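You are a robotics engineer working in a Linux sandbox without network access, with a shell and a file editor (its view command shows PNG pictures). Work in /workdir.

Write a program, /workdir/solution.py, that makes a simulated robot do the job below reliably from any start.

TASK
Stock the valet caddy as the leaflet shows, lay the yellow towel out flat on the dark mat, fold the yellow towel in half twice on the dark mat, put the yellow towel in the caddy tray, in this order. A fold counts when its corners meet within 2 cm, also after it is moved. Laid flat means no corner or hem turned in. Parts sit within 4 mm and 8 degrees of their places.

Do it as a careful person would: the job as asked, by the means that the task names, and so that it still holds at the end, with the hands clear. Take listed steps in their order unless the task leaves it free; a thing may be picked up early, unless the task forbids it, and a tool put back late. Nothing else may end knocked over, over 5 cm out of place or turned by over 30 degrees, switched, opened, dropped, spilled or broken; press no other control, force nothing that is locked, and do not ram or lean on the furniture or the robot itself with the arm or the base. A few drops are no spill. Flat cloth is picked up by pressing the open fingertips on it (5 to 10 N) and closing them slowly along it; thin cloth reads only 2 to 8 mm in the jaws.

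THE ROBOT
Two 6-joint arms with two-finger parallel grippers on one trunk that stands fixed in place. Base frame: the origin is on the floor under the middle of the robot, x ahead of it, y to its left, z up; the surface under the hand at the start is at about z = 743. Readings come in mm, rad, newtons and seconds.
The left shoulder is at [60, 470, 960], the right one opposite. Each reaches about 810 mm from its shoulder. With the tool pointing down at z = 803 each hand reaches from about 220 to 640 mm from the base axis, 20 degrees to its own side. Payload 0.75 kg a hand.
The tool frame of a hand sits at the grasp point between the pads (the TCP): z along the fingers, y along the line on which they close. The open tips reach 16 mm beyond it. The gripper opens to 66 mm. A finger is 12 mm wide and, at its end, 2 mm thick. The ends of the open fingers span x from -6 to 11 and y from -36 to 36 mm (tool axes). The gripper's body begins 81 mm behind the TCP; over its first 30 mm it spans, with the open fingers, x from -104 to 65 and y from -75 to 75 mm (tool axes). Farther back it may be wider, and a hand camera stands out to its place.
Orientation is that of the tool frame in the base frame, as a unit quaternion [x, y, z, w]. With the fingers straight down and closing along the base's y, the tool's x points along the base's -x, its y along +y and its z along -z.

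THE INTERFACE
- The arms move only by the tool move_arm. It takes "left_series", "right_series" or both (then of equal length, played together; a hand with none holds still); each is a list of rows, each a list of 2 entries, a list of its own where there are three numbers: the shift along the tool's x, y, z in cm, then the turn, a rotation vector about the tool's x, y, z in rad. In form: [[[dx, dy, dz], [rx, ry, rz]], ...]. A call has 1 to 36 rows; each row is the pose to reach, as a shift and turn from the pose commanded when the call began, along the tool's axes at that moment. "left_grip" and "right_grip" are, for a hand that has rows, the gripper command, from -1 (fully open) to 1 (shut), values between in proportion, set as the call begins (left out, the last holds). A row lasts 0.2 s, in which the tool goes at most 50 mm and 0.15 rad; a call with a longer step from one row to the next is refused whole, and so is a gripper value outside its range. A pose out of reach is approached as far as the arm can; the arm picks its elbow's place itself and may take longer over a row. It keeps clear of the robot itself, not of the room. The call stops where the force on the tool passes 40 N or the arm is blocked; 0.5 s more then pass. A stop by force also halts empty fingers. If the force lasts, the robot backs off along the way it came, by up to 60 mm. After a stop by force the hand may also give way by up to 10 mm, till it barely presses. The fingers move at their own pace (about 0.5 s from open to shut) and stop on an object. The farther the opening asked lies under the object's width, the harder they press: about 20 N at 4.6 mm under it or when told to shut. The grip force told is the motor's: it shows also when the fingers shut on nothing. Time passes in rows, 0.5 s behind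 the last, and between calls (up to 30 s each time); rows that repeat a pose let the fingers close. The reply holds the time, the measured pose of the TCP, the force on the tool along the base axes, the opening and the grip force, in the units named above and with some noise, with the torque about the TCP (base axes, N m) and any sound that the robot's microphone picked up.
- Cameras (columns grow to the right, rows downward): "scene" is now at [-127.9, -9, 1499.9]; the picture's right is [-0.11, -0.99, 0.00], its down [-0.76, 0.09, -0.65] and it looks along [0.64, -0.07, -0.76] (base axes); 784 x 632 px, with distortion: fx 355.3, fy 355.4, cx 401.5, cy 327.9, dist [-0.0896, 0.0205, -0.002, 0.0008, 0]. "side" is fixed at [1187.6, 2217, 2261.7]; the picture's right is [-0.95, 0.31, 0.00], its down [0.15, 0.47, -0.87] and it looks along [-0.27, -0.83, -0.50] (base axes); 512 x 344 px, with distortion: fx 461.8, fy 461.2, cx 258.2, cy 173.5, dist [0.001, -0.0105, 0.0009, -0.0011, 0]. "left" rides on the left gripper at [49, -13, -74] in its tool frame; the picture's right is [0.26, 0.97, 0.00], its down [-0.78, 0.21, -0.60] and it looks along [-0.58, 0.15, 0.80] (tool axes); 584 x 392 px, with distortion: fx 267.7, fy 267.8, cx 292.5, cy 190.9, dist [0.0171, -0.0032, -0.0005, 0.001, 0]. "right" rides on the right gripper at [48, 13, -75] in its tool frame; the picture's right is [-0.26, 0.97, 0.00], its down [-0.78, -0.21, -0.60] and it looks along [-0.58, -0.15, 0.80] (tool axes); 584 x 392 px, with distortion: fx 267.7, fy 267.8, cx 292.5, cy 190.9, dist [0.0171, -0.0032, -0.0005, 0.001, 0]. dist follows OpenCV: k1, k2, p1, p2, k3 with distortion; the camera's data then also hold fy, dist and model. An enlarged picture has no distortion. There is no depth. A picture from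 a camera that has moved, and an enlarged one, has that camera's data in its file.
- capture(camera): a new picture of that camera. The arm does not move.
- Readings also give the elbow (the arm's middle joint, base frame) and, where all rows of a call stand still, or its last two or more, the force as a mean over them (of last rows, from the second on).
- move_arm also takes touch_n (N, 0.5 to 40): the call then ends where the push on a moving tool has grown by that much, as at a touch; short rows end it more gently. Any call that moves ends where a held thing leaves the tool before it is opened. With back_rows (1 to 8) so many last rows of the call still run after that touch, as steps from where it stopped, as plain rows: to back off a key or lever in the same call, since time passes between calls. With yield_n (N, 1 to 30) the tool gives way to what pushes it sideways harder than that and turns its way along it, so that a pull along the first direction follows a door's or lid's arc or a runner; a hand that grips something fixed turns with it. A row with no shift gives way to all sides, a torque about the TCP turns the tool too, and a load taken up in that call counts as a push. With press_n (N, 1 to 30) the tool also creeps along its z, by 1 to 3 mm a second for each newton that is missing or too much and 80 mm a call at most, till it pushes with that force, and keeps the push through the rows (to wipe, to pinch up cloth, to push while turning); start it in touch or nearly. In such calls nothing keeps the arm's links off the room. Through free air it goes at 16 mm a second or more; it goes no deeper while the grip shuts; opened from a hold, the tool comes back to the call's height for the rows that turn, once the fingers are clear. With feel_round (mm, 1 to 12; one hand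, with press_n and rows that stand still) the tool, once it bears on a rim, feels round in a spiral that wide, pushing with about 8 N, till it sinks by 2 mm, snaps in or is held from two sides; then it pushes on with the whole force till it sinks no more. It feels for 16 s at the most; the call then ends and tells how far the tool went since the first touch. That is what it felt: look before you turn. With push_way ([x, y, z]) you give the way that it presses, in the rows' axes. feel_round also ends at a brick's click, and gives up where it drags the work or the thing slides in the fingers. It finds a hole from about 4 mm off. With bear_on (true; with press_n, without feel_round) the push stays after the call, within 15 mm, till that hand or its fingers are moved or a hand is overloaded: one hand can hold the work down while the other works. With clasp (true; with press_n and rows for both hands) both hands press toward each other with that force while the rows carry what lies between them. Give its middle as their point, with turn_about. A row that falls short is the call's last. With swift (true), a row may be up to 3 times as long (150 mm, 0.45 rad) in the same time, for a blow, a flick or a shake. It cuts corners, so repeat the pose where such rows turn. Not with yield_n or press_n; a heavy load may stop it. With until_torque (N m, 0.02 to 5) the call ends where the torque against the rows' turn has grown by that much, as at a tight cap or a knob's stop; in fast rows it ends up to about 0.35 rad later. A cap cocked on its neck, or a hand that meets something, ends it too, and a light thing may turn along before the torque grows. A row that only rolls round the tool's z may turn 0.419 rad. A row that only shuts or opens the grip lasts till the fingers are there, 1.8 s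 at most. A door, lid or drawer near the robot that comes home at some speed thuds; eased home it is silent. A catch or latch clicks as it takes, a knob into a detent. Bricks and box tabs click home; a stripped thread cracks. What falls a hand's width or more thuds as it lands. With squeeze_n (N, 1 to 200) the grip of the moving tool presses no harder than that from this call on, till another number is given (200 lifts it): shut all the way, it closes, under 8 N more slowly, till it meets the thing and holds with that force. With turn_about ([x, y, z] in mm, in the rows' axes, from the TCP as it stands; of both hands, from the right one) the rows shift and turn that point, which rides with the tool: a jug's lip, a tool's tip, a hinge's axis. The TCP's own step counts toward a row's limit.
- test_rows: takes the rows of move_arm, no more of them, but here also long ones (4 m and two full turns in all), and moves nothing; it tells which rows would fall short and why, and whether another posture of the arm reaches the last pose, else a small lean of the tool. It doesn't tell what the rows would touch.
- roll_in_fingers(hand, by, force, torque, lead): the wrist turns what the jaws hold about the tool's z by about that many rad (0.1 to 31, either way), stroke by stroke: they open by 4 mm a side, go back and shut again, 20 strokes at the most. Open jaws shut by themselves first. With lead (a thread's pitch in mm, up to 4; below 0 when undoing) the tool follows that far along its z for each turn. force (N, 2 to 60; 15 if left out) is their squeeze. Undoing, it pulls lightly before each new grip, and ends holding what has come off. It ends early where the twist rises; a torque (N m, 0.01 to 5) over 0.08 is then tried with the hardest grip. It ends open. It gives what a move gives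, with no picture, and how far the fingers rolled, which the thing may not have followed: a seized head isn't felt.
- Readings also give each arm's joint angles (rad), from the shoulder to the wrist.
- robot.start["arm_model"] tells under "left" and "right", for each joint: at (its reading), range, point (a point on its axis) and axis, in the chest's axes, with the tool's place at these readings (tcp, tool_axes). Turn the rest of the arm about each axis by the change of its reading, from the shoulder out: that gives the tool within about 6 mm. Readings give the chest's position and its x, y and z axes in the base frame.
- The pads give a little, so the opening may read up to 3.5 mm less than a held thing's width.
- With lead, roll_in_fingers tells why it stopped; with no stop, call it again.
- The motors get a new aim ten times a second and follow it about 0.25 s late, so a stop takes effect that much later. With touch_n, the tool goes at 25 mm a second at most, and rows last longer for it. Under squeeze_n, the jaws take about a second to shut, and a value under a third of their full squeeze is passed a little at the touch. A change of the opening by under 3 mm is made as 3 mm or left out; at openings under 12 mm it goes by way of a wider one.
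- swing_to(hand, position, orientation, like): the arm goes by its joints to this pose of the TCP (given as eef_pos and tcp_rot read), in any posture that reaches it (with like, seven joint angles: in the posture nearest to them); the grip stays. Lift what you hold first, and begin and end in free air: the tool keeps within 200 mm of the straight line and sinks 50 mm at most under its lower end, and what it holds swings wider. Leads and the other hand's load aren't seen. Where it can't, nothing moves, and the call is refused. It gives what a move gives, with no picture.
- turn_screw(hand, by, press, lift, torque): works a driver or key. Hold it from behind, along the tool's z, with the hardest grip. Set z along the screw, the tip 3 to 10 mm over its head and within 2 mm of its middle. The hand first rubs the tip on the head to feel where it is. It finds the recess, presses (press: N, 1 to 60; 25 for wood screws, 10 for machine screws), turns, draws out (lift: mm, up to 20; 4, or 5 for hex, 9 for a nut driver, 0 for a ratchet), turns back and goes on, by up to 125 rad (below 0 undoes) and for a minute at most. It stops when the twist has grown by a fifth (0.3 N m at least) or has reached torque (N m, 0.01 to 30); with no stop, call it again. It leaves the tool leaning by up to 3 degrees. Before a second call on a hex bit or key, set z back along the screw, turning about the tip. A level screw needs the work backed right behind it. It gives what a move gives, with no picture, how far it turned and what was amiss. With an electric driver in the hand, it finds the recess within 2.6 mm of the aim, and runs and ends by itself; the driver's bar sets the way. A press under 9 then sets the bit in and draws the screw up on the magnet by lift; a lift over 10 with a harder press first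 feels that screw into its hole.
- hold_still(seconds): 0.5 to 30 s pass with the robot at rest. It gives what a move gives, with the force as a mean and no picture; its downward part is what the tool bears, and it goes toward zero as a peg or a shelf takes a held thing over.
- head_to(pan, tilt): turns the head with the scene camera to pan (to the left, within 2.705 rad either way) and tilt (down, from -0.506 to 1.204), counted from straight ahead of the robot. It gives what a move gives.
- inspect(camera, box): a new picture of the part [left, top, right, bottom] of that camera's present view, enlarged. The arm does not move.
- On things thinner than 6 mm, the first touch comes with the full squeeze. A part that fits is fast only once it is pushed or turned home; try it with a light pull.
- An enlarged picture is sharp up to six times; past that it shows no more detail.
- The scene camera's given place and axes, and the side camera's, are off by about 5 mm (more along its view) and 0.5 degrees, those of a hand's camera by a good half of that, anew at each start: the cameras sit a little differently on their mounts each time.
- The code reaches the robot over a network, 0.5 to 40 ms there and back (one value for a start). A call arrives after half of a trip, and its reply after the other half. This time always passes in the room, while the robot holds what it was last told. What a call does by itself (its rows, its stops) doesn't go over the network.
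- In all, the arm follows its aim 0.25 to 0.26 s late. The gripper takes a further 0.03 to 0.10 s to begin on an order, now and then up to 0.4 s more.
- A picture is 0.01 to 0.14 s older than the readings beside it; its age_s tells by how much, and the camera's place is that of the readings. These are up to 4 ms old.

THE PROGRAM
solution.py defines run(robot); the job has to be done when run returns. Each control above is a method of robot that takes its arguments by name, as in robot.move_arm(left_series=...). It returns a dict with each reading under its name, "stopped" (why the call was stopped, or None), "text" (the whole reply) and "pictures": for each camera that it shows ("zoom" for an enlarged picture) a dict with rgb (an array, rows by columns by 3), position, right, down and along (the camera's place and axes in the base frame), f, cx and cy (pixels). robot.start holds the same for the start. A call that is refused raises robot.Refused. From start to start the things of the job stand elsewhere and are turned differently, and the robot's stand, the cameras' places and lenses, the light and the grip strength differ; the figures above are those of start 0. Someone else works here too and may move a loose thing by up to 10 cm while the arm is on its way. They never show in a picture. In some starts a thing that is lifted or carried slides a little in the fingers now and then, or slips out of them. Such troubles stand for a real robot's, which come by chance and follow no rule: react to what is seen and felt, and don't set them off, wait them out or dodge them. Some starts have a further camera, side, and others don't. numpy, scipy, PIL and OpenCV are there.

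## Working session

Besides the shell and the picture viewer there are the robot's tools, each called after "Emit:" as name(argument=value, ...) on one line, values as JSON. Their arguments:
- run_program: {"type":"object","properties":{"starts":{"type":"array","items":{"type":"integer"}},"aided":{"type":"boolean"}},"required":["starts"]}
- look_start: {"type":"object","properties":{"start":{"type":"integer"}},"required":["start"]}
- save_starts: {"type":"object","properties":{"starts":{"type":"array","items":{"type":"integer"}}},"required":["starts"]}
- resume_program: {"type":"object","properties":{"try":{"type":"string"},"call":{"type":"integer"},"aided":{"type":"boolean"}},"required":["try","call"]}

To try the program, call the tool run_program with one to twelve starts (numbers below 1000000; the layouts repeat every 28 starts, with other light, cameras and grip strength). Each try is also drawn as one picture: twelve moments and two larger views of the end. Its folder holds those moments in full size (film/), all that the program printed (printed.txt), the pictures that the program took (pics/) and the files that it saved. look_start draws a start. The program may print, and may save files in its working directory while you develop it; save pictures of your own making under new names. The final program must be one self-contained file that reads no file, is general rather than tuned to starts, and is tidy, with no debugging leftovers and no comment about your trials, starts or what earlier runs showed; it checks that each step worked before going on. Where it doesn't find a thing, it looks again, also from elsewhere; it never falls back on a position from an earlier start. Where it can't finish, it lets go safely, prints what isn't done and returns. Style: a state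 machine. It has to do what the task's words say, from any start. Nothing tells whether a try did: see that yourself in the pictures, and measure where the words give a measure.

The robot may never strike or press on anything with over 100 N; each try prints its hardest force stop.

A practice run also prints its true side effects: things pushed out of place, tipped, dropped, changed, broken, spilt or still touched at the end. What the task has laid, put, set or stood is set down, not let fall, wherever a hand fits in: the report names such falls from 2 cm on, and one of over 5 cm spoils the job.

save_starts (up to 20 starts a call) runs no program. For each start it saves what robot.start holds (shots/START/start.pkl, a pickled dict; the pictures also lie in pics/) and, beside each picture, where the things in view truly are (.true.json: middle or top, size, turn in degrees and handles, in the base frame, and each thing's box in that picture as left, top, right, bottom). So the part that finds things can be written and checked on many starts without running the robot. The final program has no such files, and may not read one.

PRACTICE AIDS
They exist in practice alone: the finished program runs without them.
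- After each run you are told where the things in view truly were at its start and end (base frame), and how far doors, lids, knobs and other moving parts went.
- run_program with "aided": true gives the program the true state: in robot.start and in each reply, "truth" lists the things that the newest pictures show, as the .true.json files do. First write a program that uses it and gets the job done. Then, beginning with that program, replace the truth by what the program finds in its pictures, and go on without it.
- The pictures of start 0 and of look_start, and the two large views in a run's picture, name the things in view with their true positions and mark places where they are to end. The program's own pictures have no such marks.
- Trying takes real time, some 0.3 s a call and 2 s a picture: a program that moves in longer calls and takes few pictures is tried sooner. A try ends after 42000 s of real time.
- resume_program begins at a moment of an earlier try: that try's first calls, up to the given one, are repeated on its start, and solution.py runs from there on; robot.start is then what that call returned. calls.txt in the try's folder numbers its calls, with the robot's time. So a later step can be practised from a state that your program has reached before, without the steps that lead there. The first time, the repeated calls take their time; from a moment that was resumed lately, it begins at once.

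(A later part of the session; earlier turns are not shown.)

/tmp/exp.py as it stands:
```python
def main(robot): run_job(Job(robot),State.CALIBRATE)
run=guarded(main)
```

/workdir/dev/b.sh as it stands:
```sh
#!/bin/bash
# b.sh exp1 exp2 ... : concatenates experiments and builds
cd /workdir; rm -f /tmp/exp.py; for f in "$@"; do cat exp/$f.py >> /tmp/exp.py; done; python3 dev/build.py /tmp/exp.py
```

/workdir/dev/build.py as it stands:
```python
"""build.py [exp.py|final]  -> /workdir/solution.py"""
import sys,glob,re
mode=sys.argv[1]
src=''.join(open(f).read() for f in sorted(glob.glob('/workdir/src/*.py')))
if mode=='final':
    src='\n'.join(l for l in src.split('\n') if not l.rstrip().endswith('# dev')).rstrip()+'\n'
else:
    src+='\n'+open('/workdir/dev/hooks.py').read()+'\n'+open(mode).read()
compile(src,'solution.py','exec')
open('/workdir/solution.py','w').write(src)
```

View /workdir/view/a.png

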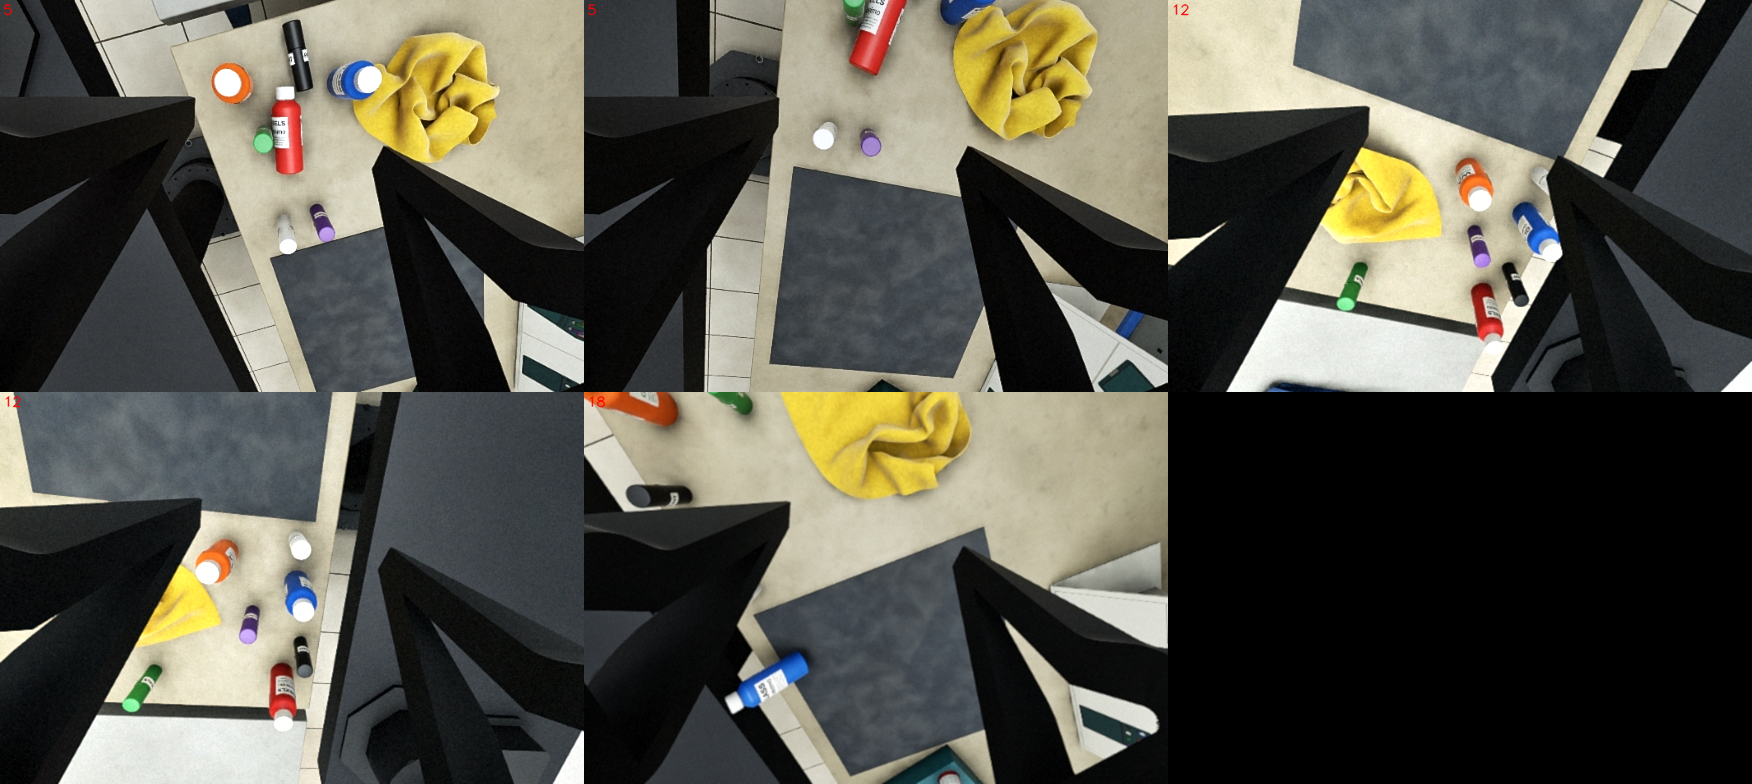

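```bash
cd /workdir && wc -l src/* dev/*.py dev/b.sh && cat src/00_head* src/10_geometry* src/20_arm*
```

```text
    32 src/00_head.py
   179 src/10_geometry.py
   325 src/20_arm.py
   140 src/30_calibration.py
   293 src/40_kit.py
   238 src/50_handling.py
   188 src/60_towel.py
   179 src/70_cloth.py
   224 src/80_stock.py
   323 src/90_towel_job.py
    61 dev/align.py
    10 dev/build.py
    68 dev/common.py
    58 dev/design.py
    13 dev/dry.py
    34 dev/dry2.py
     9 dev/edit.py
    67 dev/explib.py
    40 dev/fing.py
    24 dev/fitcal.py
    22 dev/fric.py
    81 dev/hooks.py
    25 dev/lag.py
     8 dev/lag2.py
    27 dev/lib.py
    21 dev/mkres.py
    46 dev/mock.py
     9 dev/plot.py
    15 dev/show.py
    13 dev/stiff.py
     5 dev/t.py
    18 dev/t_black.py
    28 dev/t_black2.py
    18 dev/t_cal.py
    15 dev/t_hover.py
    22 dev/t_kit.py
    32 dev/t_seat.py
    17 dev/tl.py
     7 dev/v1.py
     4 dev/v2.py
    11 dev/v3.py
    12 dev/v4.py
    12 dev/v5.py
    10 dev/vclose.py
    10 dev/vheap.py
    25 dev/vheld.py
    17 dev/vhover.py
    12 dev/vj.py
     7 dev/vmix.py
    31 dev/vout.py
     3 dev/b.sh
  3088 total
"""Stocks the valet caddy, then spreads, folds and stows the yellow towel."""
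import copy
import itertools
import math
import re
from collections import Counter
from contextlib import suppress
from dataclasses import dataclass, field, replace
from enum import Enum, auto

import cv2
import numpy as np
from scipy import ndimage
from scipy.optimize import least_squares, linear_sum_assignment
from scipy.spatial.transform import Rotation

# Lengths are in mm and angles in rad, in the robot's base frame unless noted.
UP = np.array([0.0, 0.0, 1.0])
MAT_Z = 743.0
BENCH_Z = 740.0
MAT_HALF = np.array([200.0, 210.0])
WORK_AREA = np.array([[-235.0, -480.0], [200.0, 548.0]])    # the bench, from the mat's middle
DECK_X, DECK_Z = 170.0, 835.0       # front edge and top of the robot's own deck
TIP = 16.0                          # the fingertips reach this far beyond the TCP
FULL_OPENING = 66.0
TRAVEL_Z = 1010.0                   # a held bottle clears the standing ones


class Trouble(Exception):
    """A step did not work out; the state machine decides what to do about it."""


# ---------------------------------------------------------------- geometry

def turned(vector):
    """The rotation matrix of a rotation vector."""
    return cv2.Rodrigues(np.asarray(vector, float))[0]


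def turn_of(matrix):
    """The rotation vector of a rotation matrix."""
    return Rotation.from_matrix(matrix).as_rotvec()


def length(vector):
    return np.linalg.norm(vector, axis=-1)


def unit(vector):
    vector = np.asarray(vector, float)
    return vector / (length(vector)[..., None] + 1e-9)


def wrap(angle):
    return (angle + math.pi) % (2 * math.pi) - math.pi


def bearing(vector):
    return math.atan2(vector[1], vector[0])


def heading(angle):
    return np.stack([np.cos(angle), np.sin(angle)], -1)


def across(vector):
    """A plane vector turned a quarter turn to the left."""
    vector = np.asarray(vector, float)
    return np.stack([-vector[..., 1], vector[..., 0]], -1)


def at(xy, z):
    """Plane points raised to the height z."""
    xy = np.asarray(xy, float)[..., :2]
    return np.concatenate([xy, np.broadcast_to(z, xy.shape[:-1])[..., None]], -1)


@dataclass
class Frame:
    """A position and heading on the bench."""
    origin: np.ndarray
    yaw: float

    def world(self, local):
        local = np.asarray(local, float)
        x = heading(self.yaw)
        return self.origin + local[..., :1] * x + local[..., 1:2] * across(x)

    def local(self, world):
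        x = heading(self.yaw)
        offset = np.asarray(world, float)[..., :2] - self.origin
        return np.stack([offset @ x, offset @ across(x)], -1)


@dataclass
class Place:
    """A tool pose: the TCP, the heading the hand camera looks in when the fingers point
    down, and the lean of the fingers from the vertical (direction times angle)."""
    point: np.ndarray
    yaw: float
    lean: np.ndarray = field(default_factory=lambda: np.zeros(2))

    @property
    def axes(self):
        tilt = turned([self.lean[1], -self.lean[0], 0.0])
        return tilt @ turned(self.yaw * UP) @ np.diag([-1.0, 1.0, -1.0])

    @property
    def tip(self):
        return self.point + TIP * self.axes[:, 2]

    def world(self, local):
        return self.point + np.asarray(local, float) @ self.axes.T

    def local(self, world):
        return (np.asarray(world, float) - self.point) @ self.axes

    def shifted(self, shift):
        return replace(self, point=self.point + shift)

    def at_height(self, z):
        return replace(self, point=at(self.point, z))

    def with_tip(self, tip):
        return self.shifted(tip - self.tip)

    def toward(self, other, share):
        return Place(self.point + share * (other.point - self.point),
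                     self.yaw + share * (other.yaw - self.yaw),
                     self.lean + share * (other.lean - self.lean))


class View:
    """A picture with the place and lens of the camera that took it."""

    def __init__(self, picture):
        self.rgb = np.ascontiguousarray(picture["rgb"])
        self.origin = np.array(picture["position"], float)
        u, _, v = np.linalg.svd(np.array([picture["right"], picture["down"], picture["along"]]))
        self.axes = (u @ v).T
        self.lens = np.array([[picture["f"], 0, picture["cx"]],
                              [0, picture.get("fy", picture["f"]), picture["cy"]], [0, 0, 1.0]])
        self.distortion = np.array(picture.get("dist", np.zeros(5)), float)
        self.size = np.array(self.rgb.shape[1::-1])
        self.free = np.ones(self.rgb.shape[:2], bool)       # not hidden by the fingers

    def project(self, points):
        local = (np.asarray(points, float) - self.origin) @ self.axes
        depth = np.maximum(local[..., 2], 1e-3)
        x, y = local[..., 0] / depth, local[..., 1] / depth
        square = np.minimum(x * x + y * y, 4.0)
        k1, k2, p1, p2, k3 = self.distortion
        gain = 1 + square * (k1 + square * (k2 + square * k3))
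        x, y = np.clip(x, -9, 9), np.clip(y, -9, 9)
        u = x * gain + 2 * p1 * x * y + p2 * (square + 2 * x * x)
        v = y * gain + 2 * p2 * x * y + p1 * (square + 2 * y * y)
        return np.stack([u, v], -1) * self.lens.diagonal()[:2] + self.lens[:2, 2]

    def sight(self, pixels):
        """The directions of pixels in the camera's own axes."""
        pixels = np.asarray(pixels, float)
        flat = cv2.undistortPoints(pixels.reshape(-1, 1, 2), self.lens, self.distortion)
        return at(flat.reshape(pixels.shape), 1.0)

    def on_level(self, pixels, z):
        rays = self.sight(pixels) @ self.axes.T
        return self.origin + rays * ((z - self.origin[2]) / np.minimum(rays[..., 2:], -1e-3))

    def sample(self, image, points, outside=0.0):
        return pick(image, self.project(points), outside)

    def behind(self, bodies):
        """A copy in which convex bodies, each given by points, hide a part of the picture."""
        hidden = np.zeros(self.free.shape, np.uint8)
        for points in bodies:
            pixels = self.project(points).clip(-5000, 5000).round().astype(np.int32)
            cv2.fillConvexPoly(hidden, cv2.convexHull(pixels), 1)
        view = copy.copy(self)
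        view.free = self.free & ~grown(hidden, 0.02 * self.lens[0, 0])
        return view

    def sees(self, points):
        return self.sample(self.free.astype(np.float32), points) > 0.99


def pick(image, pixels, outside=0.0):
    """The values of an image at fractional pixels."""
    image = np.asarray(image, np.float32)
    flat = np.asarray(pixels, np.float32).reshape(-1, 2)
    count = len(flat)
    grid = np.resize(flat, (count // 1024 + 1, 1024, 2)) if count else np.zeros((1, 1, 2), np.float32)
    values = cv2.remap(image, grid, None, cv2.INTER_LINEAR, borderValue=(outside,) * 4)
    return values.reshape(-1, *image.shape[2:])[:count].reshape(pixels.shape[:-1] + image.shape[2:])


def blurred(image, sigma):
    return cv2.GaussianBlur(np.asarray(image, np.float32), (0, 0), sigma)


def disc(radius):
    return cv2.getStructuringElement(cv2.MORPH_ELLIPSE, (2 * int(radius) + 1,) * 2)


def grown(mask, radius):
    return cv2.dilate(mask.astype(np.uint8), disc(radius)) > 0


def shrunk(mask, radius):
    return cv2.erode(mask.astype(np.uint8), disc(radius)) > 0


# ---------------------------------------------------------------- the arms

class Arm:
    """One arm's kinematics, with its calibrated joint offsets and its joints' friction."""

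    JOINTS = [0, 1, 3, 4, 5, 6]
    LAG_RISING = np.array([3.0, 10.0, 8.0, 3.0, 2.0, 4.0]) / 1000
    LAG_FALLING = np.array([-3.0, -25.0, -6.0, -3.0, -9.0, -4.0]) / 1000
    LOWEST = np.array([-2.0, -1.2, 0.55, -1.5, 0.2, -2.9])
    HIGHEST = np.array([2.0, 1.15, 2.7, 1.5, 2.1, 2.9])

    def __init__(self, name, start):
        model, chest = start["arm_model"][name], np.array(start["chest position"])
        self.name = name
        self.side = 1.0 if name == "left" else -1.0
        self.home = np.array(model["at"])[self.JOINTS]
        self.home_axes = unit(np.array(model["axis"])[self.JOINTS])
        self.home_points = np.array(model["point"])[self.JOINTS] + chest
        self.home_tcp = np.array(model["tcp"]) + chest
        self.home_tool = Rotation.from_matrix(np.array(model["tool_axes"]).T).as_matrix()
        self.shoulder = self.home_points[1]
        self.offsets = np.zeros(6)      # true joint angles less the readings
        self.mount = np.zeros(6)        # the camera's shift and turn on its mount
        self.lag = np.zeros(6)          # commanded joint angles less the readings
        self.gains = np.ones(3)         # the camera's white balance
        self.load = None                # the part that the fingers hold
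        self.read(start)
        self.eye_point = self.eye(View(start["pictures"][name]))[0]

    def read(self, reply):
        rough = np.array(reply[self.name + "_joint angles"])[self.JOINTS]
        self.told_point = np.array(reply[self.name + "_eef_pos"])
        self.told_axes = Rotation.from_quat(reply[self.name + "_tcp_rot"]).as_matrix()
        self.joints = self.refine(self.told_point, self.told_axes, rough)[0]
        self.width = reply[self.name + "_width"]
        self.force = np.array(reply[self.name + "_contact_force"])

    def forward(self, joints):
        """The TCP, the tool's axes and the Jacobian at these joint angles."""
        turn, shift = np.eye(3), np.zeros(3)
        axes, points = [], []
        for axis, point, angle in zip(self.home_axes, self.home_points, joints - self.home):
            axes.append(turn @ axis)
            points.append(turn @ point + shift)
            turn = turn @ turned(axis * angle)
            shift = points[-1] - turn @ point
        tcp = turn @ self.home_tcp + shift
        jacobian = np.hstack([np.cross(axes, tcp - np.array(points)), axes]).T
        return tcp, turn @ self.home_tool, jacobian

    def refine(self, point, axes, joints):
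        for _ in range(20):
            tcp, tool, jacobian = self.forward(joints)
            error = np.r_[point - tcp, turn_of(axes @ tool.T)]
            if length(error[:3]) < 0.05 and length(error[3:]) < 2e-4:
                return joints, True
            step = np.linalg.lstsq(jacobian, error, rcond=None)[0]
            joints = joints + step * min(1.0, 0.5 / np.abs(step).max())
        return joints, False

    def azimuth(self, point):
        return bearing(point[:2] - self.shoulder[:2])

    def solve(self, place, slack=0.0):
        """The joint readings that truly put the tool at a place; None if it is out of reach."""
        axes = place.axes
        wrist = place.point - length(self.home_tcp - self.home_points[4]) * axes[:, 2]
        if length(wrist - self.shoulder) > length(np.diff(self.home_points[[1, 2, 4]], axis=0)).sum():
            return None
        azimuth = self.azimuth(wrist)
        seed = np.array([-self.side * azimuth, 0.3, 1.3, 0.0, 1.2, self.side * (place.yaw - azimuth)])
        joints, found = self.refine(place.point, axes, seed)
        joints = joints - self.offsets
        within = np.all(joints > self.LOWEST - slack) and np.all(joints < self.HIGHEST + slack)
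        return joints if found and within else None

    def reaches(self, *places):
        return all(self.solve(place) is not None for place in places)

    @property
    def place(self):
        """Where the tool truly is."""
        tcp, axes, _ = self.forward(self.joints + self.offsets)
        lean = unit(axes[:2, 2]) * math.acos(np.clip(-axes[2, 2], -1, 1))
        upright = turned([-lean[1], lean[0], 0.0]) @ axes
        near = self.side * (self.joints[5] + self.joints[3] - self.joints[0])
        return Place(tcp, near + wrap(bearing(-upright[:, 0]) - near), lean)

    def lag_after(self, lag, step):
        """The friction's lag once the joints have been asked to turn by a step."""
        share = np.clip(np.abs(step) / 0.003, 0, 1)
        falling = self.LAG_FALLING.copy()
        falling[1] *= length(self.told_point[:2] - self.shoulder[:2]) / 330
        return lag + share * (np.where(step > 0, self.LAG_RISING, falling) - lag)

    def camera(self, joints, eye, offsets, mount):
        """The true origin and axes of the hand camera; eye is its told place on the tool."""
        tcp, axes, _ = self.forward(joints + offsets)
        return tcp + axes @ (eye[0] + mount[:3]), axes @ turned(mount[3:]) @ eye[1]

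    def eye(self, view):
        return self.told_axes.T @ (view.origin - self.told_point), self.told_axes.T @ view.axes

    def finger_outlines(self):
        """For each finger, points in the tool's axes whose hull encloses it."""
        half = self.width / 2
        shape = np.array([[x, y, z] for z, xs, ys in FINGER_SECTIONS for x in xs for y in ys])
        return [(shape + [0, half, 0]) * [1, side, 1] for side in (1, -1)]

    def leaning(self, point, yaw=None, most=0.7, spare=12.0):
        """The most upright place, leaning away from the shoulder, that reaches a point."""
        way = unit(point[:2] - self.shoulder[:2])
        for angle in np.arange(0.0, most + 0.01, 0.05):
            place = Place(np.array(point, float), bearing(way) if yaw is None else yaw, way * angle)
            if self.reaches(place.shifted(at(way * spare, spare))):
                return place
        raise Trouble(f"the {self.name} hand does not reach {np.round(point)}")

    def aimed(self, target, distance, yaw, lean):
        """The place from which the camera sees a target just beyond the open fingertips."""
        axes = Place(target, yaw, lean).axes
        return Place(target - axes @ (self.eye_point + distance * SIGHT_LINE), yaw, lean)

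    def viewpoints(self, target, distance, lowest):
        """Places from which to look down on a target, the best first and each from another side."""
        azimuth, found = self.azimuth(target), []
        for roll in (0.0, 0.8, -0.8, 1.6, -1.6, 2.4, -2.4):
            for outward in np.arange(0.0, 0.9, 0.1):
                lean = outward * heading(azimuth) - 0.3 * heading(azimuth + roll)
                place = self.aimed(target, distance, azimuth + roll, lean)
                if place.point[2] > lowest and self.reaches(place, self.aimed(target, distance, azimuth + roll, 0.9 * lean)):
                    found.append((outward + 0.05 * abs(place.yaw - self.place.yaw), place))
                    break
        return [place for _, place in sorted(found, key=lambda pair: pair[0])]

    def within_reach(self, place):
        """A place in free air, leaning further out or in if that is needed to reach it."""
        way = unit(place.point[:2] - self.shoulder[:2])
        for angle in sorted(0.05 * np.arange(-10, 29), key=lambda angle: abs(angle - 0.01)):
            leant = replace(place, lean=place.lean + way * angle)
            if self.reaches(leant, leant.shifted(at(way * 8, 0.0))):
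                return leant
        raise Trouble(f"the {self.name} hand does not reach {np.round(place.point)}")


SIGHT_LINE = np.array([-0.32, 0.0, 0.947])      # in the tool's axes
# A finger's cross sections in the tool's axes: z, its extent in x, and in y beyond the pad.
FINGER_SECTIONS = [(17.0, (-5.0, 7.0), (0.0, 3.0)),
                   (-14.0, (-8.0, 15.0), (0.0, 14.0)),
                   (-36.0, (-11.0, 17.0), (0.0, 38.0)),
                   (-70.0, (-16.0, 15.0), (0.0, 36.0))]
BODY = np.array([[-104.0, -75.0, -170.0], [65.0, 75.0, -81.0]])     # the gripper's body, in the tool's axes
BODY_POINTS = np.array(list(itertools.product(*np.linspace(*BODY, 7).T)))


def hands_apart(first, second):
    """The gap between the bodies of two hands at their places."""
    points = np.vstack([a.local(b.world(BODY_POINTS)) for a, b in ((first, second), (second, first))])
    return float(length(np.maximum(BODY[0] - points, points - BODY[1]).clip(0)).min())


class Rig:
    """The robot's controls in terms of true places."""

    def __init__(self, robot):
        self.robot = robot
        self.left, self.right = self.arms = [Arm(name, robot.start) for name in ("left", "right")]

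    def other(self, arm):
        return self.right if arm is self.left else self.left

    def _read(self, reply):
        for arm in self.arms:
            arm.read(reply)
        return reply

    def wait(self, seconds):
        self._read(self.robot.hold_still(seconds=seconds))

    @staticmethod
    def _steps(paths, speed):
        """The paths cut into rows, with the same number of rows for each arm."""
        steps = {arm: [] for arm in paths}
        starts = {arm: arm.place for arm in paths}
        for goals in zip(*paths.values()):
            goals = dict(zip(paths, goals))
            count = max(max(length(goal.point - starts[arm].point),
                            330 * length(turn_of(goal.axes @ starts[arm].axes.T)),
                            330 * abs(goal.yaw - starts[arm].yaw))
                        for arm, goal in goals.items()) / (0.2 * speed)
            count = max(1, math.ceil(count))
            for arm, goal in goals.items():
                steps[arm] += [starts[arm].toward(goal, (i + 1) / count) for i in range(count)]
            starts = goals
        return steps

    def _keep_apart(self, ways):
        now = {arm: arm.place for arm in self.arms}
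        least = min(5.0, hands_apart(*now.values()) - 2)
        for places in zip(*ways.values()):
            if hands_apart(*{**now, **dict(zip(ways, places))}.values()) < least:
                raise Trouble("the hands would meet")

    def move(self, paths, speed=200.0, opening=None, pause=0, **options):
        """Takes each arm through its places (mm a second); returns why it stopped, or None."""
        paths = {arm: path if isinstance(path, list) else [path] for arm, path in paths.items()}
        plans, ways = {}, self._steps(paths, speed)
        self._keep_apart(ways)
        for arm, steps in ways.items():
            plans[arm] = [arm.solve(step, slack=0.1) for step in steps + steps[-1:] * pause]
            if any(joints is None for joints in plans[arm]):
                raise Trouble(f"a way is out of the {arm.name} hand's reach")
        first, count = 0, len(next(iter(plans.values())))
        while first < count:
            call = dict(options)
            lags = {}
            for arm, plan in plans.items():
                call[arm.name + "_series"], lags[arm] = self._rows(arm, plan[first:first + 36])
            stopped = self._call(call, plans, opening)
            for arm, lag in lags.items():
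                arm.lag = lag * (0.0 if stopped else 1.0)
            brushed = re.search(r"row (\d+).*left the tool", stopped or "")
            if stopped and (not brushed or any(arm.load for arm in plans)):
                return stopped
            first += max(1, int(brushed[1]) - 1) if brushed else 36     # cloth that slides off is no hindrance
        return None

    @staticmethod
    def _rows(arm, plan):
        """Rows that lead the joints by their friction's lag, and the lag at their end."""
        origin, axes, _ = arm.forward(arm.joints + arm.lag)
        rows, lag, last = [], arm.lag, arm.joints
        shift, turn = np.zeros(3), np.eye(3)
        for joints in plan:
            lag, last = arm.lag_after(lag, joints - last), joints
            tcp, tool, _ = arm.forward(joints + lag)
            step, swing = axes.T @ (tcp - origin) - shift, turn_of(turn.T @ axes.T @ tool)
            share = 1 / max(1.0, length(step) / 49, length(swing) / 0.147)
            shift, turn = shift + share * step, turn @ turned(share * swing)
            rows.append([(shift / 10).tolist(), turn_of(turn).tolist()])
        return rows, lag

    def _call(self, call, arms, opening):
        if opening is not None:
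            for arm in arms:
                call[arm.name + "_grip"] = float(np.clip(1 - 2 * opening / FULL_OPENING, -1, 1))
        try:
            reply = self._read(self.robot.move_arm(**call))
        except self.robot.Refused as refusal:
            raise Trouble(f"a move was refused: {refusal}") from None
        return reply["stopped"] or ("out of reach" if "out of reach" in reply["text"] else None)

    def allows(self, arm, place):
        """Whether the robot lets a hand go straight to a place, which may be near its own deck."""
        origin, axes, _ = arm.forward(arm.joints + arm.lag)
        tcp, tool, _ = arm.forward(arm.solve(place))
        row = [(axes.T @ (tcp - origin) / 10).tolist(), turn_of(axes.T @ tool).tolist()]
        return "fall short" not in self.robot.test_rows(**{arm.name + "_series": [row]})["text"]

    def stay(self, arms, rows=1, opening=None, **options):
        """Rows that stand still, to work the fingers or to press."""
        call = {arm.name + "_series": [[[0, 0, 0], [0, 0, 0]]] * rows for arm in arms}
        return self._call({**call, **options}, arms, opening)

    def press(self, shifts, force, rows, opening=None, **options):
        """Presses hands down while each slides by its shift in all but the last two rows."""
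        call = {"press_n": force}
        for arm, shift in shifts.items():
            step = at(shift, 0.0) @ arm.told_axes / 10
            call[arm.name + "_series"] = [[(min(1.0, row / (rows - 2)) * step).tolist(), [0, 0, 0]]
                                          for row in range(1, rows + 1)]
        call["push_way"] = unit(sum(-UP @ arm.told_axes for arm in shifts)).tolist()
        return self._call({**call, **options}, list(shifts), opening)

    def go(self, paths, **options):
        """A move that has to reach its end."""
        stopped = self.move(paths, **options)
        if stopped:
            raise Trouble(f"a move ended early: {stopped}")

    def settle(self, arm, goal, spot=np.zeros(3), within=1.0, tries=3):
        """Corrects sideways until a spot that rides with the tool stands where the goal has it."""
        for _ in range(tries):
            here = arm.place
            miss = (goal.world(spot) - here.world(spot))[:2]
            trace('  settle', miss, here.point[2] - goal.point[2], length(here.lean - goal.lean) * 1000)  # dev
            if length(miss) < within:
                return
            self.go({arm: here.shifted(at(0.8 * miss, -0.7))}, pause=3)

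    def travel(self, arm, goal, height=TRAVEL_Z, **options):
        """Goes up, over and down to a place."""
        here = arm.place
        path = [goal]
        if goal.point[2] < height - 5:
            path.insert(0, arm.within_reach(goal.at_height(height)))
        if here.point[2] < height - 15:
            path.insert(0, arm.within_reach(here.at_height(height)))
        self.go({arm: path}, **options)

    def rest(self, arm):
        """Draws a hand back to its own side, out of the other's way."""
        goal = Place(at(arm.shoulder[:2] + [270.0, 0.0], TRAVEL_Z + 40), 0.0)
        if length(arm.place.point - goal.point) > 60:
            self.travel(arm, goal)

    def _true_view(self, arm, picture):
        view = View(picture)
        view.rgb = cv2.transform(view.rgb, np.diag(arm.gains))
        view.joints, view.eye = arm.joints, arm.eye(view)
        view.origin, view.axes = arm.camera(arm.joints, view.eye, arm.offsets, arm.mount)
        return view.behind([arm.place.world(outline) for outline in arm.finger_outlines()])

    def look(self, arm):
        return self._true_view(arm, self.robot.capture(camera=arm.name)["pictures"][arm.name])

    def enlarge(self, arm, view, points, margin=0.0):
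        """An enlarged picture of the part of a present view that holds the points."""
        pixels = view.project(points).reshape(-1, 2)
        low = np.clip(pixels.min(0) - margin, 0, view.size - 12)
        high = np.clip(pixels.max(0) + margin, low + 10, view.size - 1)
        reply = self.robot.inspect(camera=arm.name, box=[int(v) for v in (*low, *high)])
        return self._true_view(arm, reply["pictures"]["zoom"])
```

```bash
cd /workdir && cat src/60_towel* src/70_cloth*
```

```text
# ---------------------------------------------------------------- seeing the towel

SIDE = 314.0
FRINGE = 3.0        # the towel's outline shows this far beyond its hems
CLOTH_Z = MAT_Z + 1.5


@dataclass
class Corner:
    """A point of the towel's outline, the ways of its two edges, how far these run straight,
    and how little it looks like a single square corner lying flat."""
    point: np.ndarray
    ways: np.ndarray
    runs: np.ndarray
    flaw: float

    @property
    def inward(self):
        return unit(self.ways.sum(0))


def fit_line(points):
    """A point on the line through some points, and its way from the first to the last."""
    middle = points.mean(0)
    way = np.linalg.svd(points - middle, full_matrices=False)[2][0]
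    return middle, way * np.sign(way @ (points[-1] - points[0]))


def crossing(first, second):
    (a, u), (b, v) = first, second
    return a + u * ((b - a) @ across(v)) / (u @ across(v) + 1e-9)


class Outline:
    """The towel from above, pieced together from views, on a grid of 1 mm around a point."""

    def __init__(self, views, around, reach=420):
        self.views = views
        self.low = np.round(around[:2]) - reach
        grid = at(plan_grid(self.low, self.low + 2 * reach, 1.0), CLOTH_Z)
        total, weights = np.zeros(grid.shape[:2] + (2,)), np.zeros(grid.shape[:2])
        for view in views:
            rays = grid - view.origin
            steep = -unit(rays)[..., 2]
            weight = view.sees(grid) * (steep > 0.6) * (400 * steep / length(rays)) ** 6
            layers = np.dstack([likeness(view.rgb, "yellow"), view.rgb[..., 0] / towel_red(view)])
            total += weight[..., None] * view.sample(layers, grid)
            weights += weight
        yellow, self.shade = np.moveaxis(total / (weights[..., None] + 1e-9), -1, 0)
        self.seen = weights > 0
        labels, count = ndimage.label(grown(shrunk(blurred(yellow, 1.0) > 0.5, 2), 4))
        sizes = np.bincount(labels.ravel(), minlength=2)[1:]
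        self.mask = ndimage.binary_fill_holes((labels == sizes.argmax() + 1) & (blurred(yellow, 1.0) > 0.5))
        self.area = float(self.mask.sum())
        self.border = np.zeros((0, 2))
        if self.area > 4000:
            contours = cv2.findContours(self.mask.astype(np.uint8), cv2.RETR_EXTERNAL, cv2.CHAIN_APPROX_NONE)[0]
            points = ndimage.gaussian_filter1d(max(contours, key=len)[:, 0, ::-1].astype(float), 1.5, axis=0, mode="wrap")
            run = np.r_[0, np.cumsum(length(np.diff(points, axis=0)))]
            self.border = self.low + np.stack([np.interp(np.arange(run[-1]), run, c) for c in points.T], -1)

    def value(self, image, points):
        return pick(image, (np.asarray(points)[..., :2] - self.low)[..., ::-1])

    @property
    def middle(self):
        return self.low + np.argwhere(self.mask).mean(0)

    def box(self):
        """The least rectangle around the outline: its frame, turned least, and its size."""
        middle, size, degrees = cv2.minAreaRect(self.border.astype(np.float32))
        quarters = round(degrees / 90)
        return Frame(np.array(middle), math.radians(degrees - 90 * quarters)), np.roll(size, quarters)

    def quad(self):
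        """Where the lines of its four edges meet: far left, near left, near right, far right."""
        frame, size = self.box()
        local, lines = frame.local(self.border) / (size / 2), []
        for axis, sign in ((0, 1), (1, 1), (0, -1), (1, -1)):
            edge = (sign * local[:, axis] > 0.6) & (np.abs(local[:, 1 - axis]) < 0.6)
            if edge.sum() < 20:
                raise Trouble("the towel has no four edges")
            lines.append(fit_line(self.border[edge][np.argsort(local[edge, 1 - axis])]))
        return np.array([crossing(lines[i], lines[(i + 1) % 4]) for i in range(4)])

    def sides(self):
        """The lengths of its left, near, right and far edge."""
        corners = self.quad()
        return length(np.roll(corners, -1, 0) - corners)

    def raggedness(self):
        """How far the outline and the lines of its four edges part at the most."""
        corners = self.quad()
        gaps = length(np.linspace(corners, np.roll(corners, 1, 0), 100).reshape(-1, 1, 2) - self.border)
        return float(max(gaps.min(0).max(), gaps.min(1).max()))

    def measures(self, sides, under, over, ragged):
        """Whether it is four-sided, with its sides so little under and over some lengths."""
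        try:
            excess = self.sides() - sides
        except Trouble:
            return False
        trace('measures', self.quad().mean(0), self.box()[0].yaw, excess, 'rag', self.raggedness(), 'area', self.area / SIDE ** 2)  # dev
        return excess.min() > -under and excess.max() < over and self.raggedness() < ragged

    def cut_off(self):
        """The points of the border beyond which nothing was seen."""
        return self.border[self.value(grown(~self.seen, 6), self.border) > 0.5]

    def corners(self):
        """The outline's points, the most like a flat corner first."""
        border = self.border
        before, after = (unit(np.roll(border, k, 0) - border) for k in (22, -22))
        sharp = (before * after).sum(1) - 2 * (self.value(self.mask, border + 8 * unit(before + after)) < 0.5)
        peaks = np.nonzero((sharp == ndimage.maximum_filter1d(sharp, 41, mode="wrap")) & (sharp > -0.7))[0]
        creases = length(np.dstack(np.gradient(blurred(self.shade, 1.5)))) * shrunk(self.mask, 6)
        found = []
        for peak in peaks:
            arms = [border[(peak + sign * np.arange(5, int(SIDE) + 20)) % len(border)] for sign in (1, -1)]
            lines = [fit_line(arm[:35]) for arm in arms]
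            ways = np.array([way for _, way in lines])
            point = crossing(*lines)
            blunt = length(point - border[peak])
            if blunt > 25:
                point = border[peak]
            sector = point + np.linspace(0, 45, 23)[:, None, None] * unit(np.linspace(*ways, 15))
            crease = np.percentile(self.value(creases, sector), 95)
            unseen = self.value(grown(~self.seen, 6), sector).max()
            parts = [abs(ways[0] @ ways[1]) / 0.25, max(blunt - 2.5, 0) / 3, crease / 0.012, 9 * unseen]
            found.append(Corner(point, ways, np.array([straight_run(point, arm) for arm in arms]), float(length(parts))))
            found[-1].parts = parts  # dev
        return sorted(found, key=lambda corner: corner.flaw)


def straight_run(start, points):
    """How far a row of points keeps to a straight line from its start."""
    for count in range(len(points), 10, -5):
        offsets = points[:count] - start
        if np.abs(offsets @ across(unit(offsets[-1]))).max() < 2 + 0.03 * count:
            return float(length(offsets[-1]))
    return 0.0


def towel_red(view):
    """The red of the towel where it is well lit."""
    reds = view.rgb[..., 0][likeness(view.rgb, "yellow") > 0.5]
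    return float(np.percentile(reds, 70)) if len(reds) > 50 else 200.0


def glance(rig, arm, target):
    """The towel's outline near a point, as one hand sees it from two sides."""
    views = []
    places = arm.viewpoints(at(target, CLOTH_Z), 330, HOVER_Z + 20)
    for place in [place for place in places if hands_apart(place, rig.other(arm).place) > 40][:2]:
        rig.travel(arm, place, height=HOVER_Z + 40, opening=FULL_OPENING, pause=2)
        views.append(rig.look(arm))
    keep('scan', views, around=target)  # dev
    outline = Outline(views, target)
    if len(outline.border) == 0:
        raise Trouble("the towel is not where it was laid")
    return outline


def scan(rig, arms, around, distance=430.0):
    """Looks down on the towel near a point till its whole outline has been seen."""
    views, target, used = [], np.array(around[:2], float), Counter()
    for _ in range(6):
        arm = min(arms, key=lambda arm: length(target - arm.shoulder[:2]))
        places = arm.viewpoints(at(target, CLOTH_Z), distance, HOVER_Z + 40)
        if not places:
            break
        if rig.other(arm) in arms:
            rig.rest(rig.other(arm))
        key = tuple(np.round(target / 80))
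        rig.travel(arm, places[used[key] % len(places)], height=HOVER_Z + 40, opening=FULL_OPENING, pause=2)
        used[key] += 1
        views.append(rig.look(arm))
        outline = Outline(views, around)
        gaps = outline.cut_off()
        if len(gaps) == 0:
            keep('scan', views, around=around)  # dev
            return outline
        farthest = gaps[length(gaps - outline.middle).argmax()]
        target = gaps[length(gaps - farthest) < 120].mean(0)
    keep('scan', views, around=around)  # dev
    raise Trouble("the towel is not to be seen whole")


# ---------------------------------------------------------------- handling the towel

PINCH_OPENING = 44.0
FLAP = 16.0             # the cloth that a pinch leaves beyond its outer fingertip
HEM_GRASP = 27.0        # so much of a hem stands up between the fingers that have scooped it
HEM_INSET = 28.0        # and so far from its corner
PRESS = 6.0             # newtons
STILL = np.zeros(2)
AHEAD, LEFTWARD = np.eye(2)


def pinch_place(arm, middle, way, level, yaw, tilt=0.0):
    """The place, with a yaw near the one given, at which the fingertips close along a way on
    a point; the hand leans along its heading by the tilt, or more. None if out of reach."""
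    tip = at(middle, level)
    azimuth = arm.azimuth(tip)
    yaws = azimuth + wrap(bearing(way) + np.array([0.5, -0.5]) * math.pi - azimuth)
    for turned_to in sorted(yaws, key=lambda other: abs(other - yaw)):
        outward = np.sign(math.cos(turned_to - azimuth))
        for lean in tilt + outward * np.arange(0.0, 0.86, 0.05):
            place = Place(tip, turned_to, lean * heading(turned_to)).with_tip(tip)
            if arm.reaches(place, place.shifted(at(6 * heading(azimuth), 25.0))):
                return place
    return None


def beside_corner(point, inward, along_hem):
    """The middle of a pinch near a corner, which has both fingertips on the cloth."""
    return point + (FLAP + PINCH_OPENING / 2) * inward + HEM_INSET * along_hem


def land(rig, arm):
    """Presses the fingertips down until they sink no more."""
    for _ in range(4):
        before = arm.place.tip[2]
        rig.press({arm: STILL}, PRESS, rows=6)
        trace('  pressed', arm.place.tip, arm.force)  # dev
        if arm.force[2] > 5 and (arm.place.tip[2] > before - 0.7 or arm.place.tip[2] < CLOTH_Z + 1):
            return


def press_down(rig, arm, place, opening):
    """Brings the fingertips down on a place until they press there."""
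    if place is None:
        raise Trouble(f"the {arm.name} hand does not reach the towel")
    rig.travel(arm, arm.within_reach(place.shifted(55 * UP)), height=HOVER_Z, opening=opening, pause=1)
    rig.go({arm: place.shifted(32 * UP)}, speed=60, pause=2)
    for height in (20, 10, 3):
        if arm.place.tip[2] > place.tip[2] + height + 3:
            rig.move({arm: arm.place.with_tip(place.tip + height * UP)}, speed=40, pause=2)
        trace('  down', arm.place.tip - place.tip, (arm.place.lean - place.lean) * 1000)  # dev
    land(rig, arm)


def close_on(rig, arm, sweep=STILL):
    """Closes the pressing fingertips along the cloth and eases off."""
    rig.press({arm: sweep}, PRESS, rows=7, opening=0.0, squeeze_n=16)
    trace('  pinched', arm.place.tip, arm.width)  # dev
    rig.go({arm: arm.place.shifted(10 * UP)}, speed=50)
    jaws(rig, arm)  # dev
    if arm.width < 0.7:
        raise Trouble("the fingers did not catch the towel")


def pinch(rig, arm, place):
    press_down(rig, arm, place, PINCH_OPENING)
    close_on(rig, arm)


def beside_hem(corner, inward, along):
    """The middle of a scoop near a corner: one fingertip is on the cloth, the other beside it."""
    return corner + (FRINGE + HEM_GRASP - PINCH_OPENING / 2) * inward + HEM_INSET * along


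def scoop(rig, arm, place, inward):
    """Holds the cloth down with one fingertip while the other sweeps its edge up against it."""
    press_down(rig, arm, place, PINCH_OPENING)
    close_on(rig, arm, PINCH_OPENING / 2 * inward)


def lead(rig, tracks, yaws=None, leans=None, speed=130.0, pause=1):
    """Takes the fingertips that hold the towel through points, turning the hands evenly to
    their last yaws and leans, and leaning them further only where their reach asks it."""
    tracks = {arm: np.vstack([arm.place.tip, points]) for arm, points in tracks.items()}
    legs = np.max([length(np.diff(points, axis=0)) for points in tracks.values()], 0) + 1e-3
    marks = np.r_[0, np.cumsum(legs)]
    stops = np.concatenate([np.linspace(a, b, math.ceil((b - a) / (0.2 * speed)) + 1)[1:]
                            for a, b in zip(marks, marks[1:])])
    paths = {}
    for arm, points in tracks.items():
        start = arm.place
        end = replace(start, yaw=(yaws or {}).get(arm, start.yaw), lean=(leans or {}).get(arm, STILL))
        paths[arm] = []
        for stop in stops:
            tip = np.array([np.interp(stop, marks, column) for column in points.T])
            paths[arm].append(arm.within_reach(start.toward(end, stop / marks[-1]).with_tip(tip)).with_tip(tip))
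    rig.go(paths, speed=1.5 * speed, pause=pause)
    if any(arm.width < 0.5 for arm in tracks):
        raise Trouble("the towel slipped out of the fingers")


def unpinch(rig, outwards):
    """Lands the pinches, which hang low over the bench, backward so that their flaps trail
    outward; then opens the pressing fingers, which draws the pinched loops flat again."""
    paths = {}
    for arm, way in outwards.items():
        here = arm.place
        spot = here.tip[:2] - FLAP * way
        place = pinch_place(arm, spot, across(heading(here.yaw)), CLOTH_Z + 6, here.yaw)
        paths[arm] = place if place and abs(place.yaw - here.yaw) < 1 else here.with_tip(at(spot, CLOTH_Z + 6))
    rig.go(paths, speed=50, pause=1)
    for arm in outwards:
        land(rig, arm)
        jaws(rig, arm)  # dev
    rig.press({arm: PINCH_OPENING * way for arm, way in outwards.items()}, PRESS, rows=9, opening=PINCH_OPENING + 10)
    for arm in outwards: jaws(rig, arm)  # dev
    rig.go({arm: arm.within_reach(arm.place.shifted(50 * UP)) for arm in outwards}, speed=70)


def brush_off(rig, outwards):
    """Lets go of hems just above the bench and strokes each flat along its way."""
    def low(arm, shift):
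        for share in (1.0, 0.8, 0.6, 0.4, 0.0):
            tip = at(arm.place.tip[:2] + share * shift, CLOTH_Z + 4)
            with suppress(Trouble):
                return arm.within_reach(arm.place.with_tip(tip)).with_tip(tip)
        return arm.place

    rig.move({arm: low(arm, STILL) for arm in outwards}, speed=30, pause=2)
    trace('  brush from', *[arm.place.tip for arm in outwards])  # dev
    rig.stay(list(outwards), 3, opening=14.0)
    rig.move({arm: low(arm, 55 * unit(way)) for arm, way in outwards.items()}, speed=45, pause=1)
    trace('  brush to', *[arm.place.tip for arm in outwards])  # dev
    rig.go({arm: arm.within_reach(arm.place.shifted(50 * UP)) for arm in outwards}, speed=70)


def let_lie(rig, outwards):
    """Opens the hands and draws each up and outward off the towel."""
    rig.stay(list(outwards), 3, opening=30.0)
    rig.go({arm: arm.within_reach(arm.place.shifted(at(20 * way, 45.0))) for arm, way in outwards.items()}, speed=60)


def span(rig):
    return float(length(rig.left.place.tip - rig.right.place.tip))


def between_hands(rig):
    return (rig.left.place.tip[:2] + rig.right.place.tip[:2]) / 2


def abreast(rig, middles, width, way=LEFTWARD):
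    """Tracks for both hands, a width apart about the middles, the left one along the way."""
    return {arm: np.asarray(middles) + arm.side * width / 2 * at(way, 0.0) for arm in rig.arms}


def stretch(rig, most):
    """Draws the right hand away from the left till the towel between them is just taut."""
    left, right = rig.arms
    way, pulls = unit(right.place.tip - left.place.tip), []
    while span(rig) < most:
        rig.go({right: right.within_reach(right.place.shifted(8 * way))}, speed=40, pause=1)
        pulls.append((left.force - right.force) @ way / 2)
        trace('  stretch', span(rig), pulls[-1])  # dev
        if pulls[-1] > min(pulls) + 3.0:
            break
    return span(rig) - 6


def laying(end, way, drop, slide, last_height):
    """The track along a way on which cloth that hangs by the drop below the fingertips is drawn
    out flat, while its low edge trails by the slide."""
    curve = [(0.0, 0.0, 1.0), (0.0, 0.35, 1.0), (0.2, 0.7, 0.85), (0.5, 0.85, 0.68), (0.8, 0.9, 0.41),
             (0.94, 0.95, 0.21), (1.0, 1.0, 0.0)]
    track = np.array([at(end - ((1 - a) * drop + (1 - b) * slide) * way, MAT_Z + max(c * drop, last_height))
                      for a, b, c in curve])
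    track[0, 2] += 35
    return track
```

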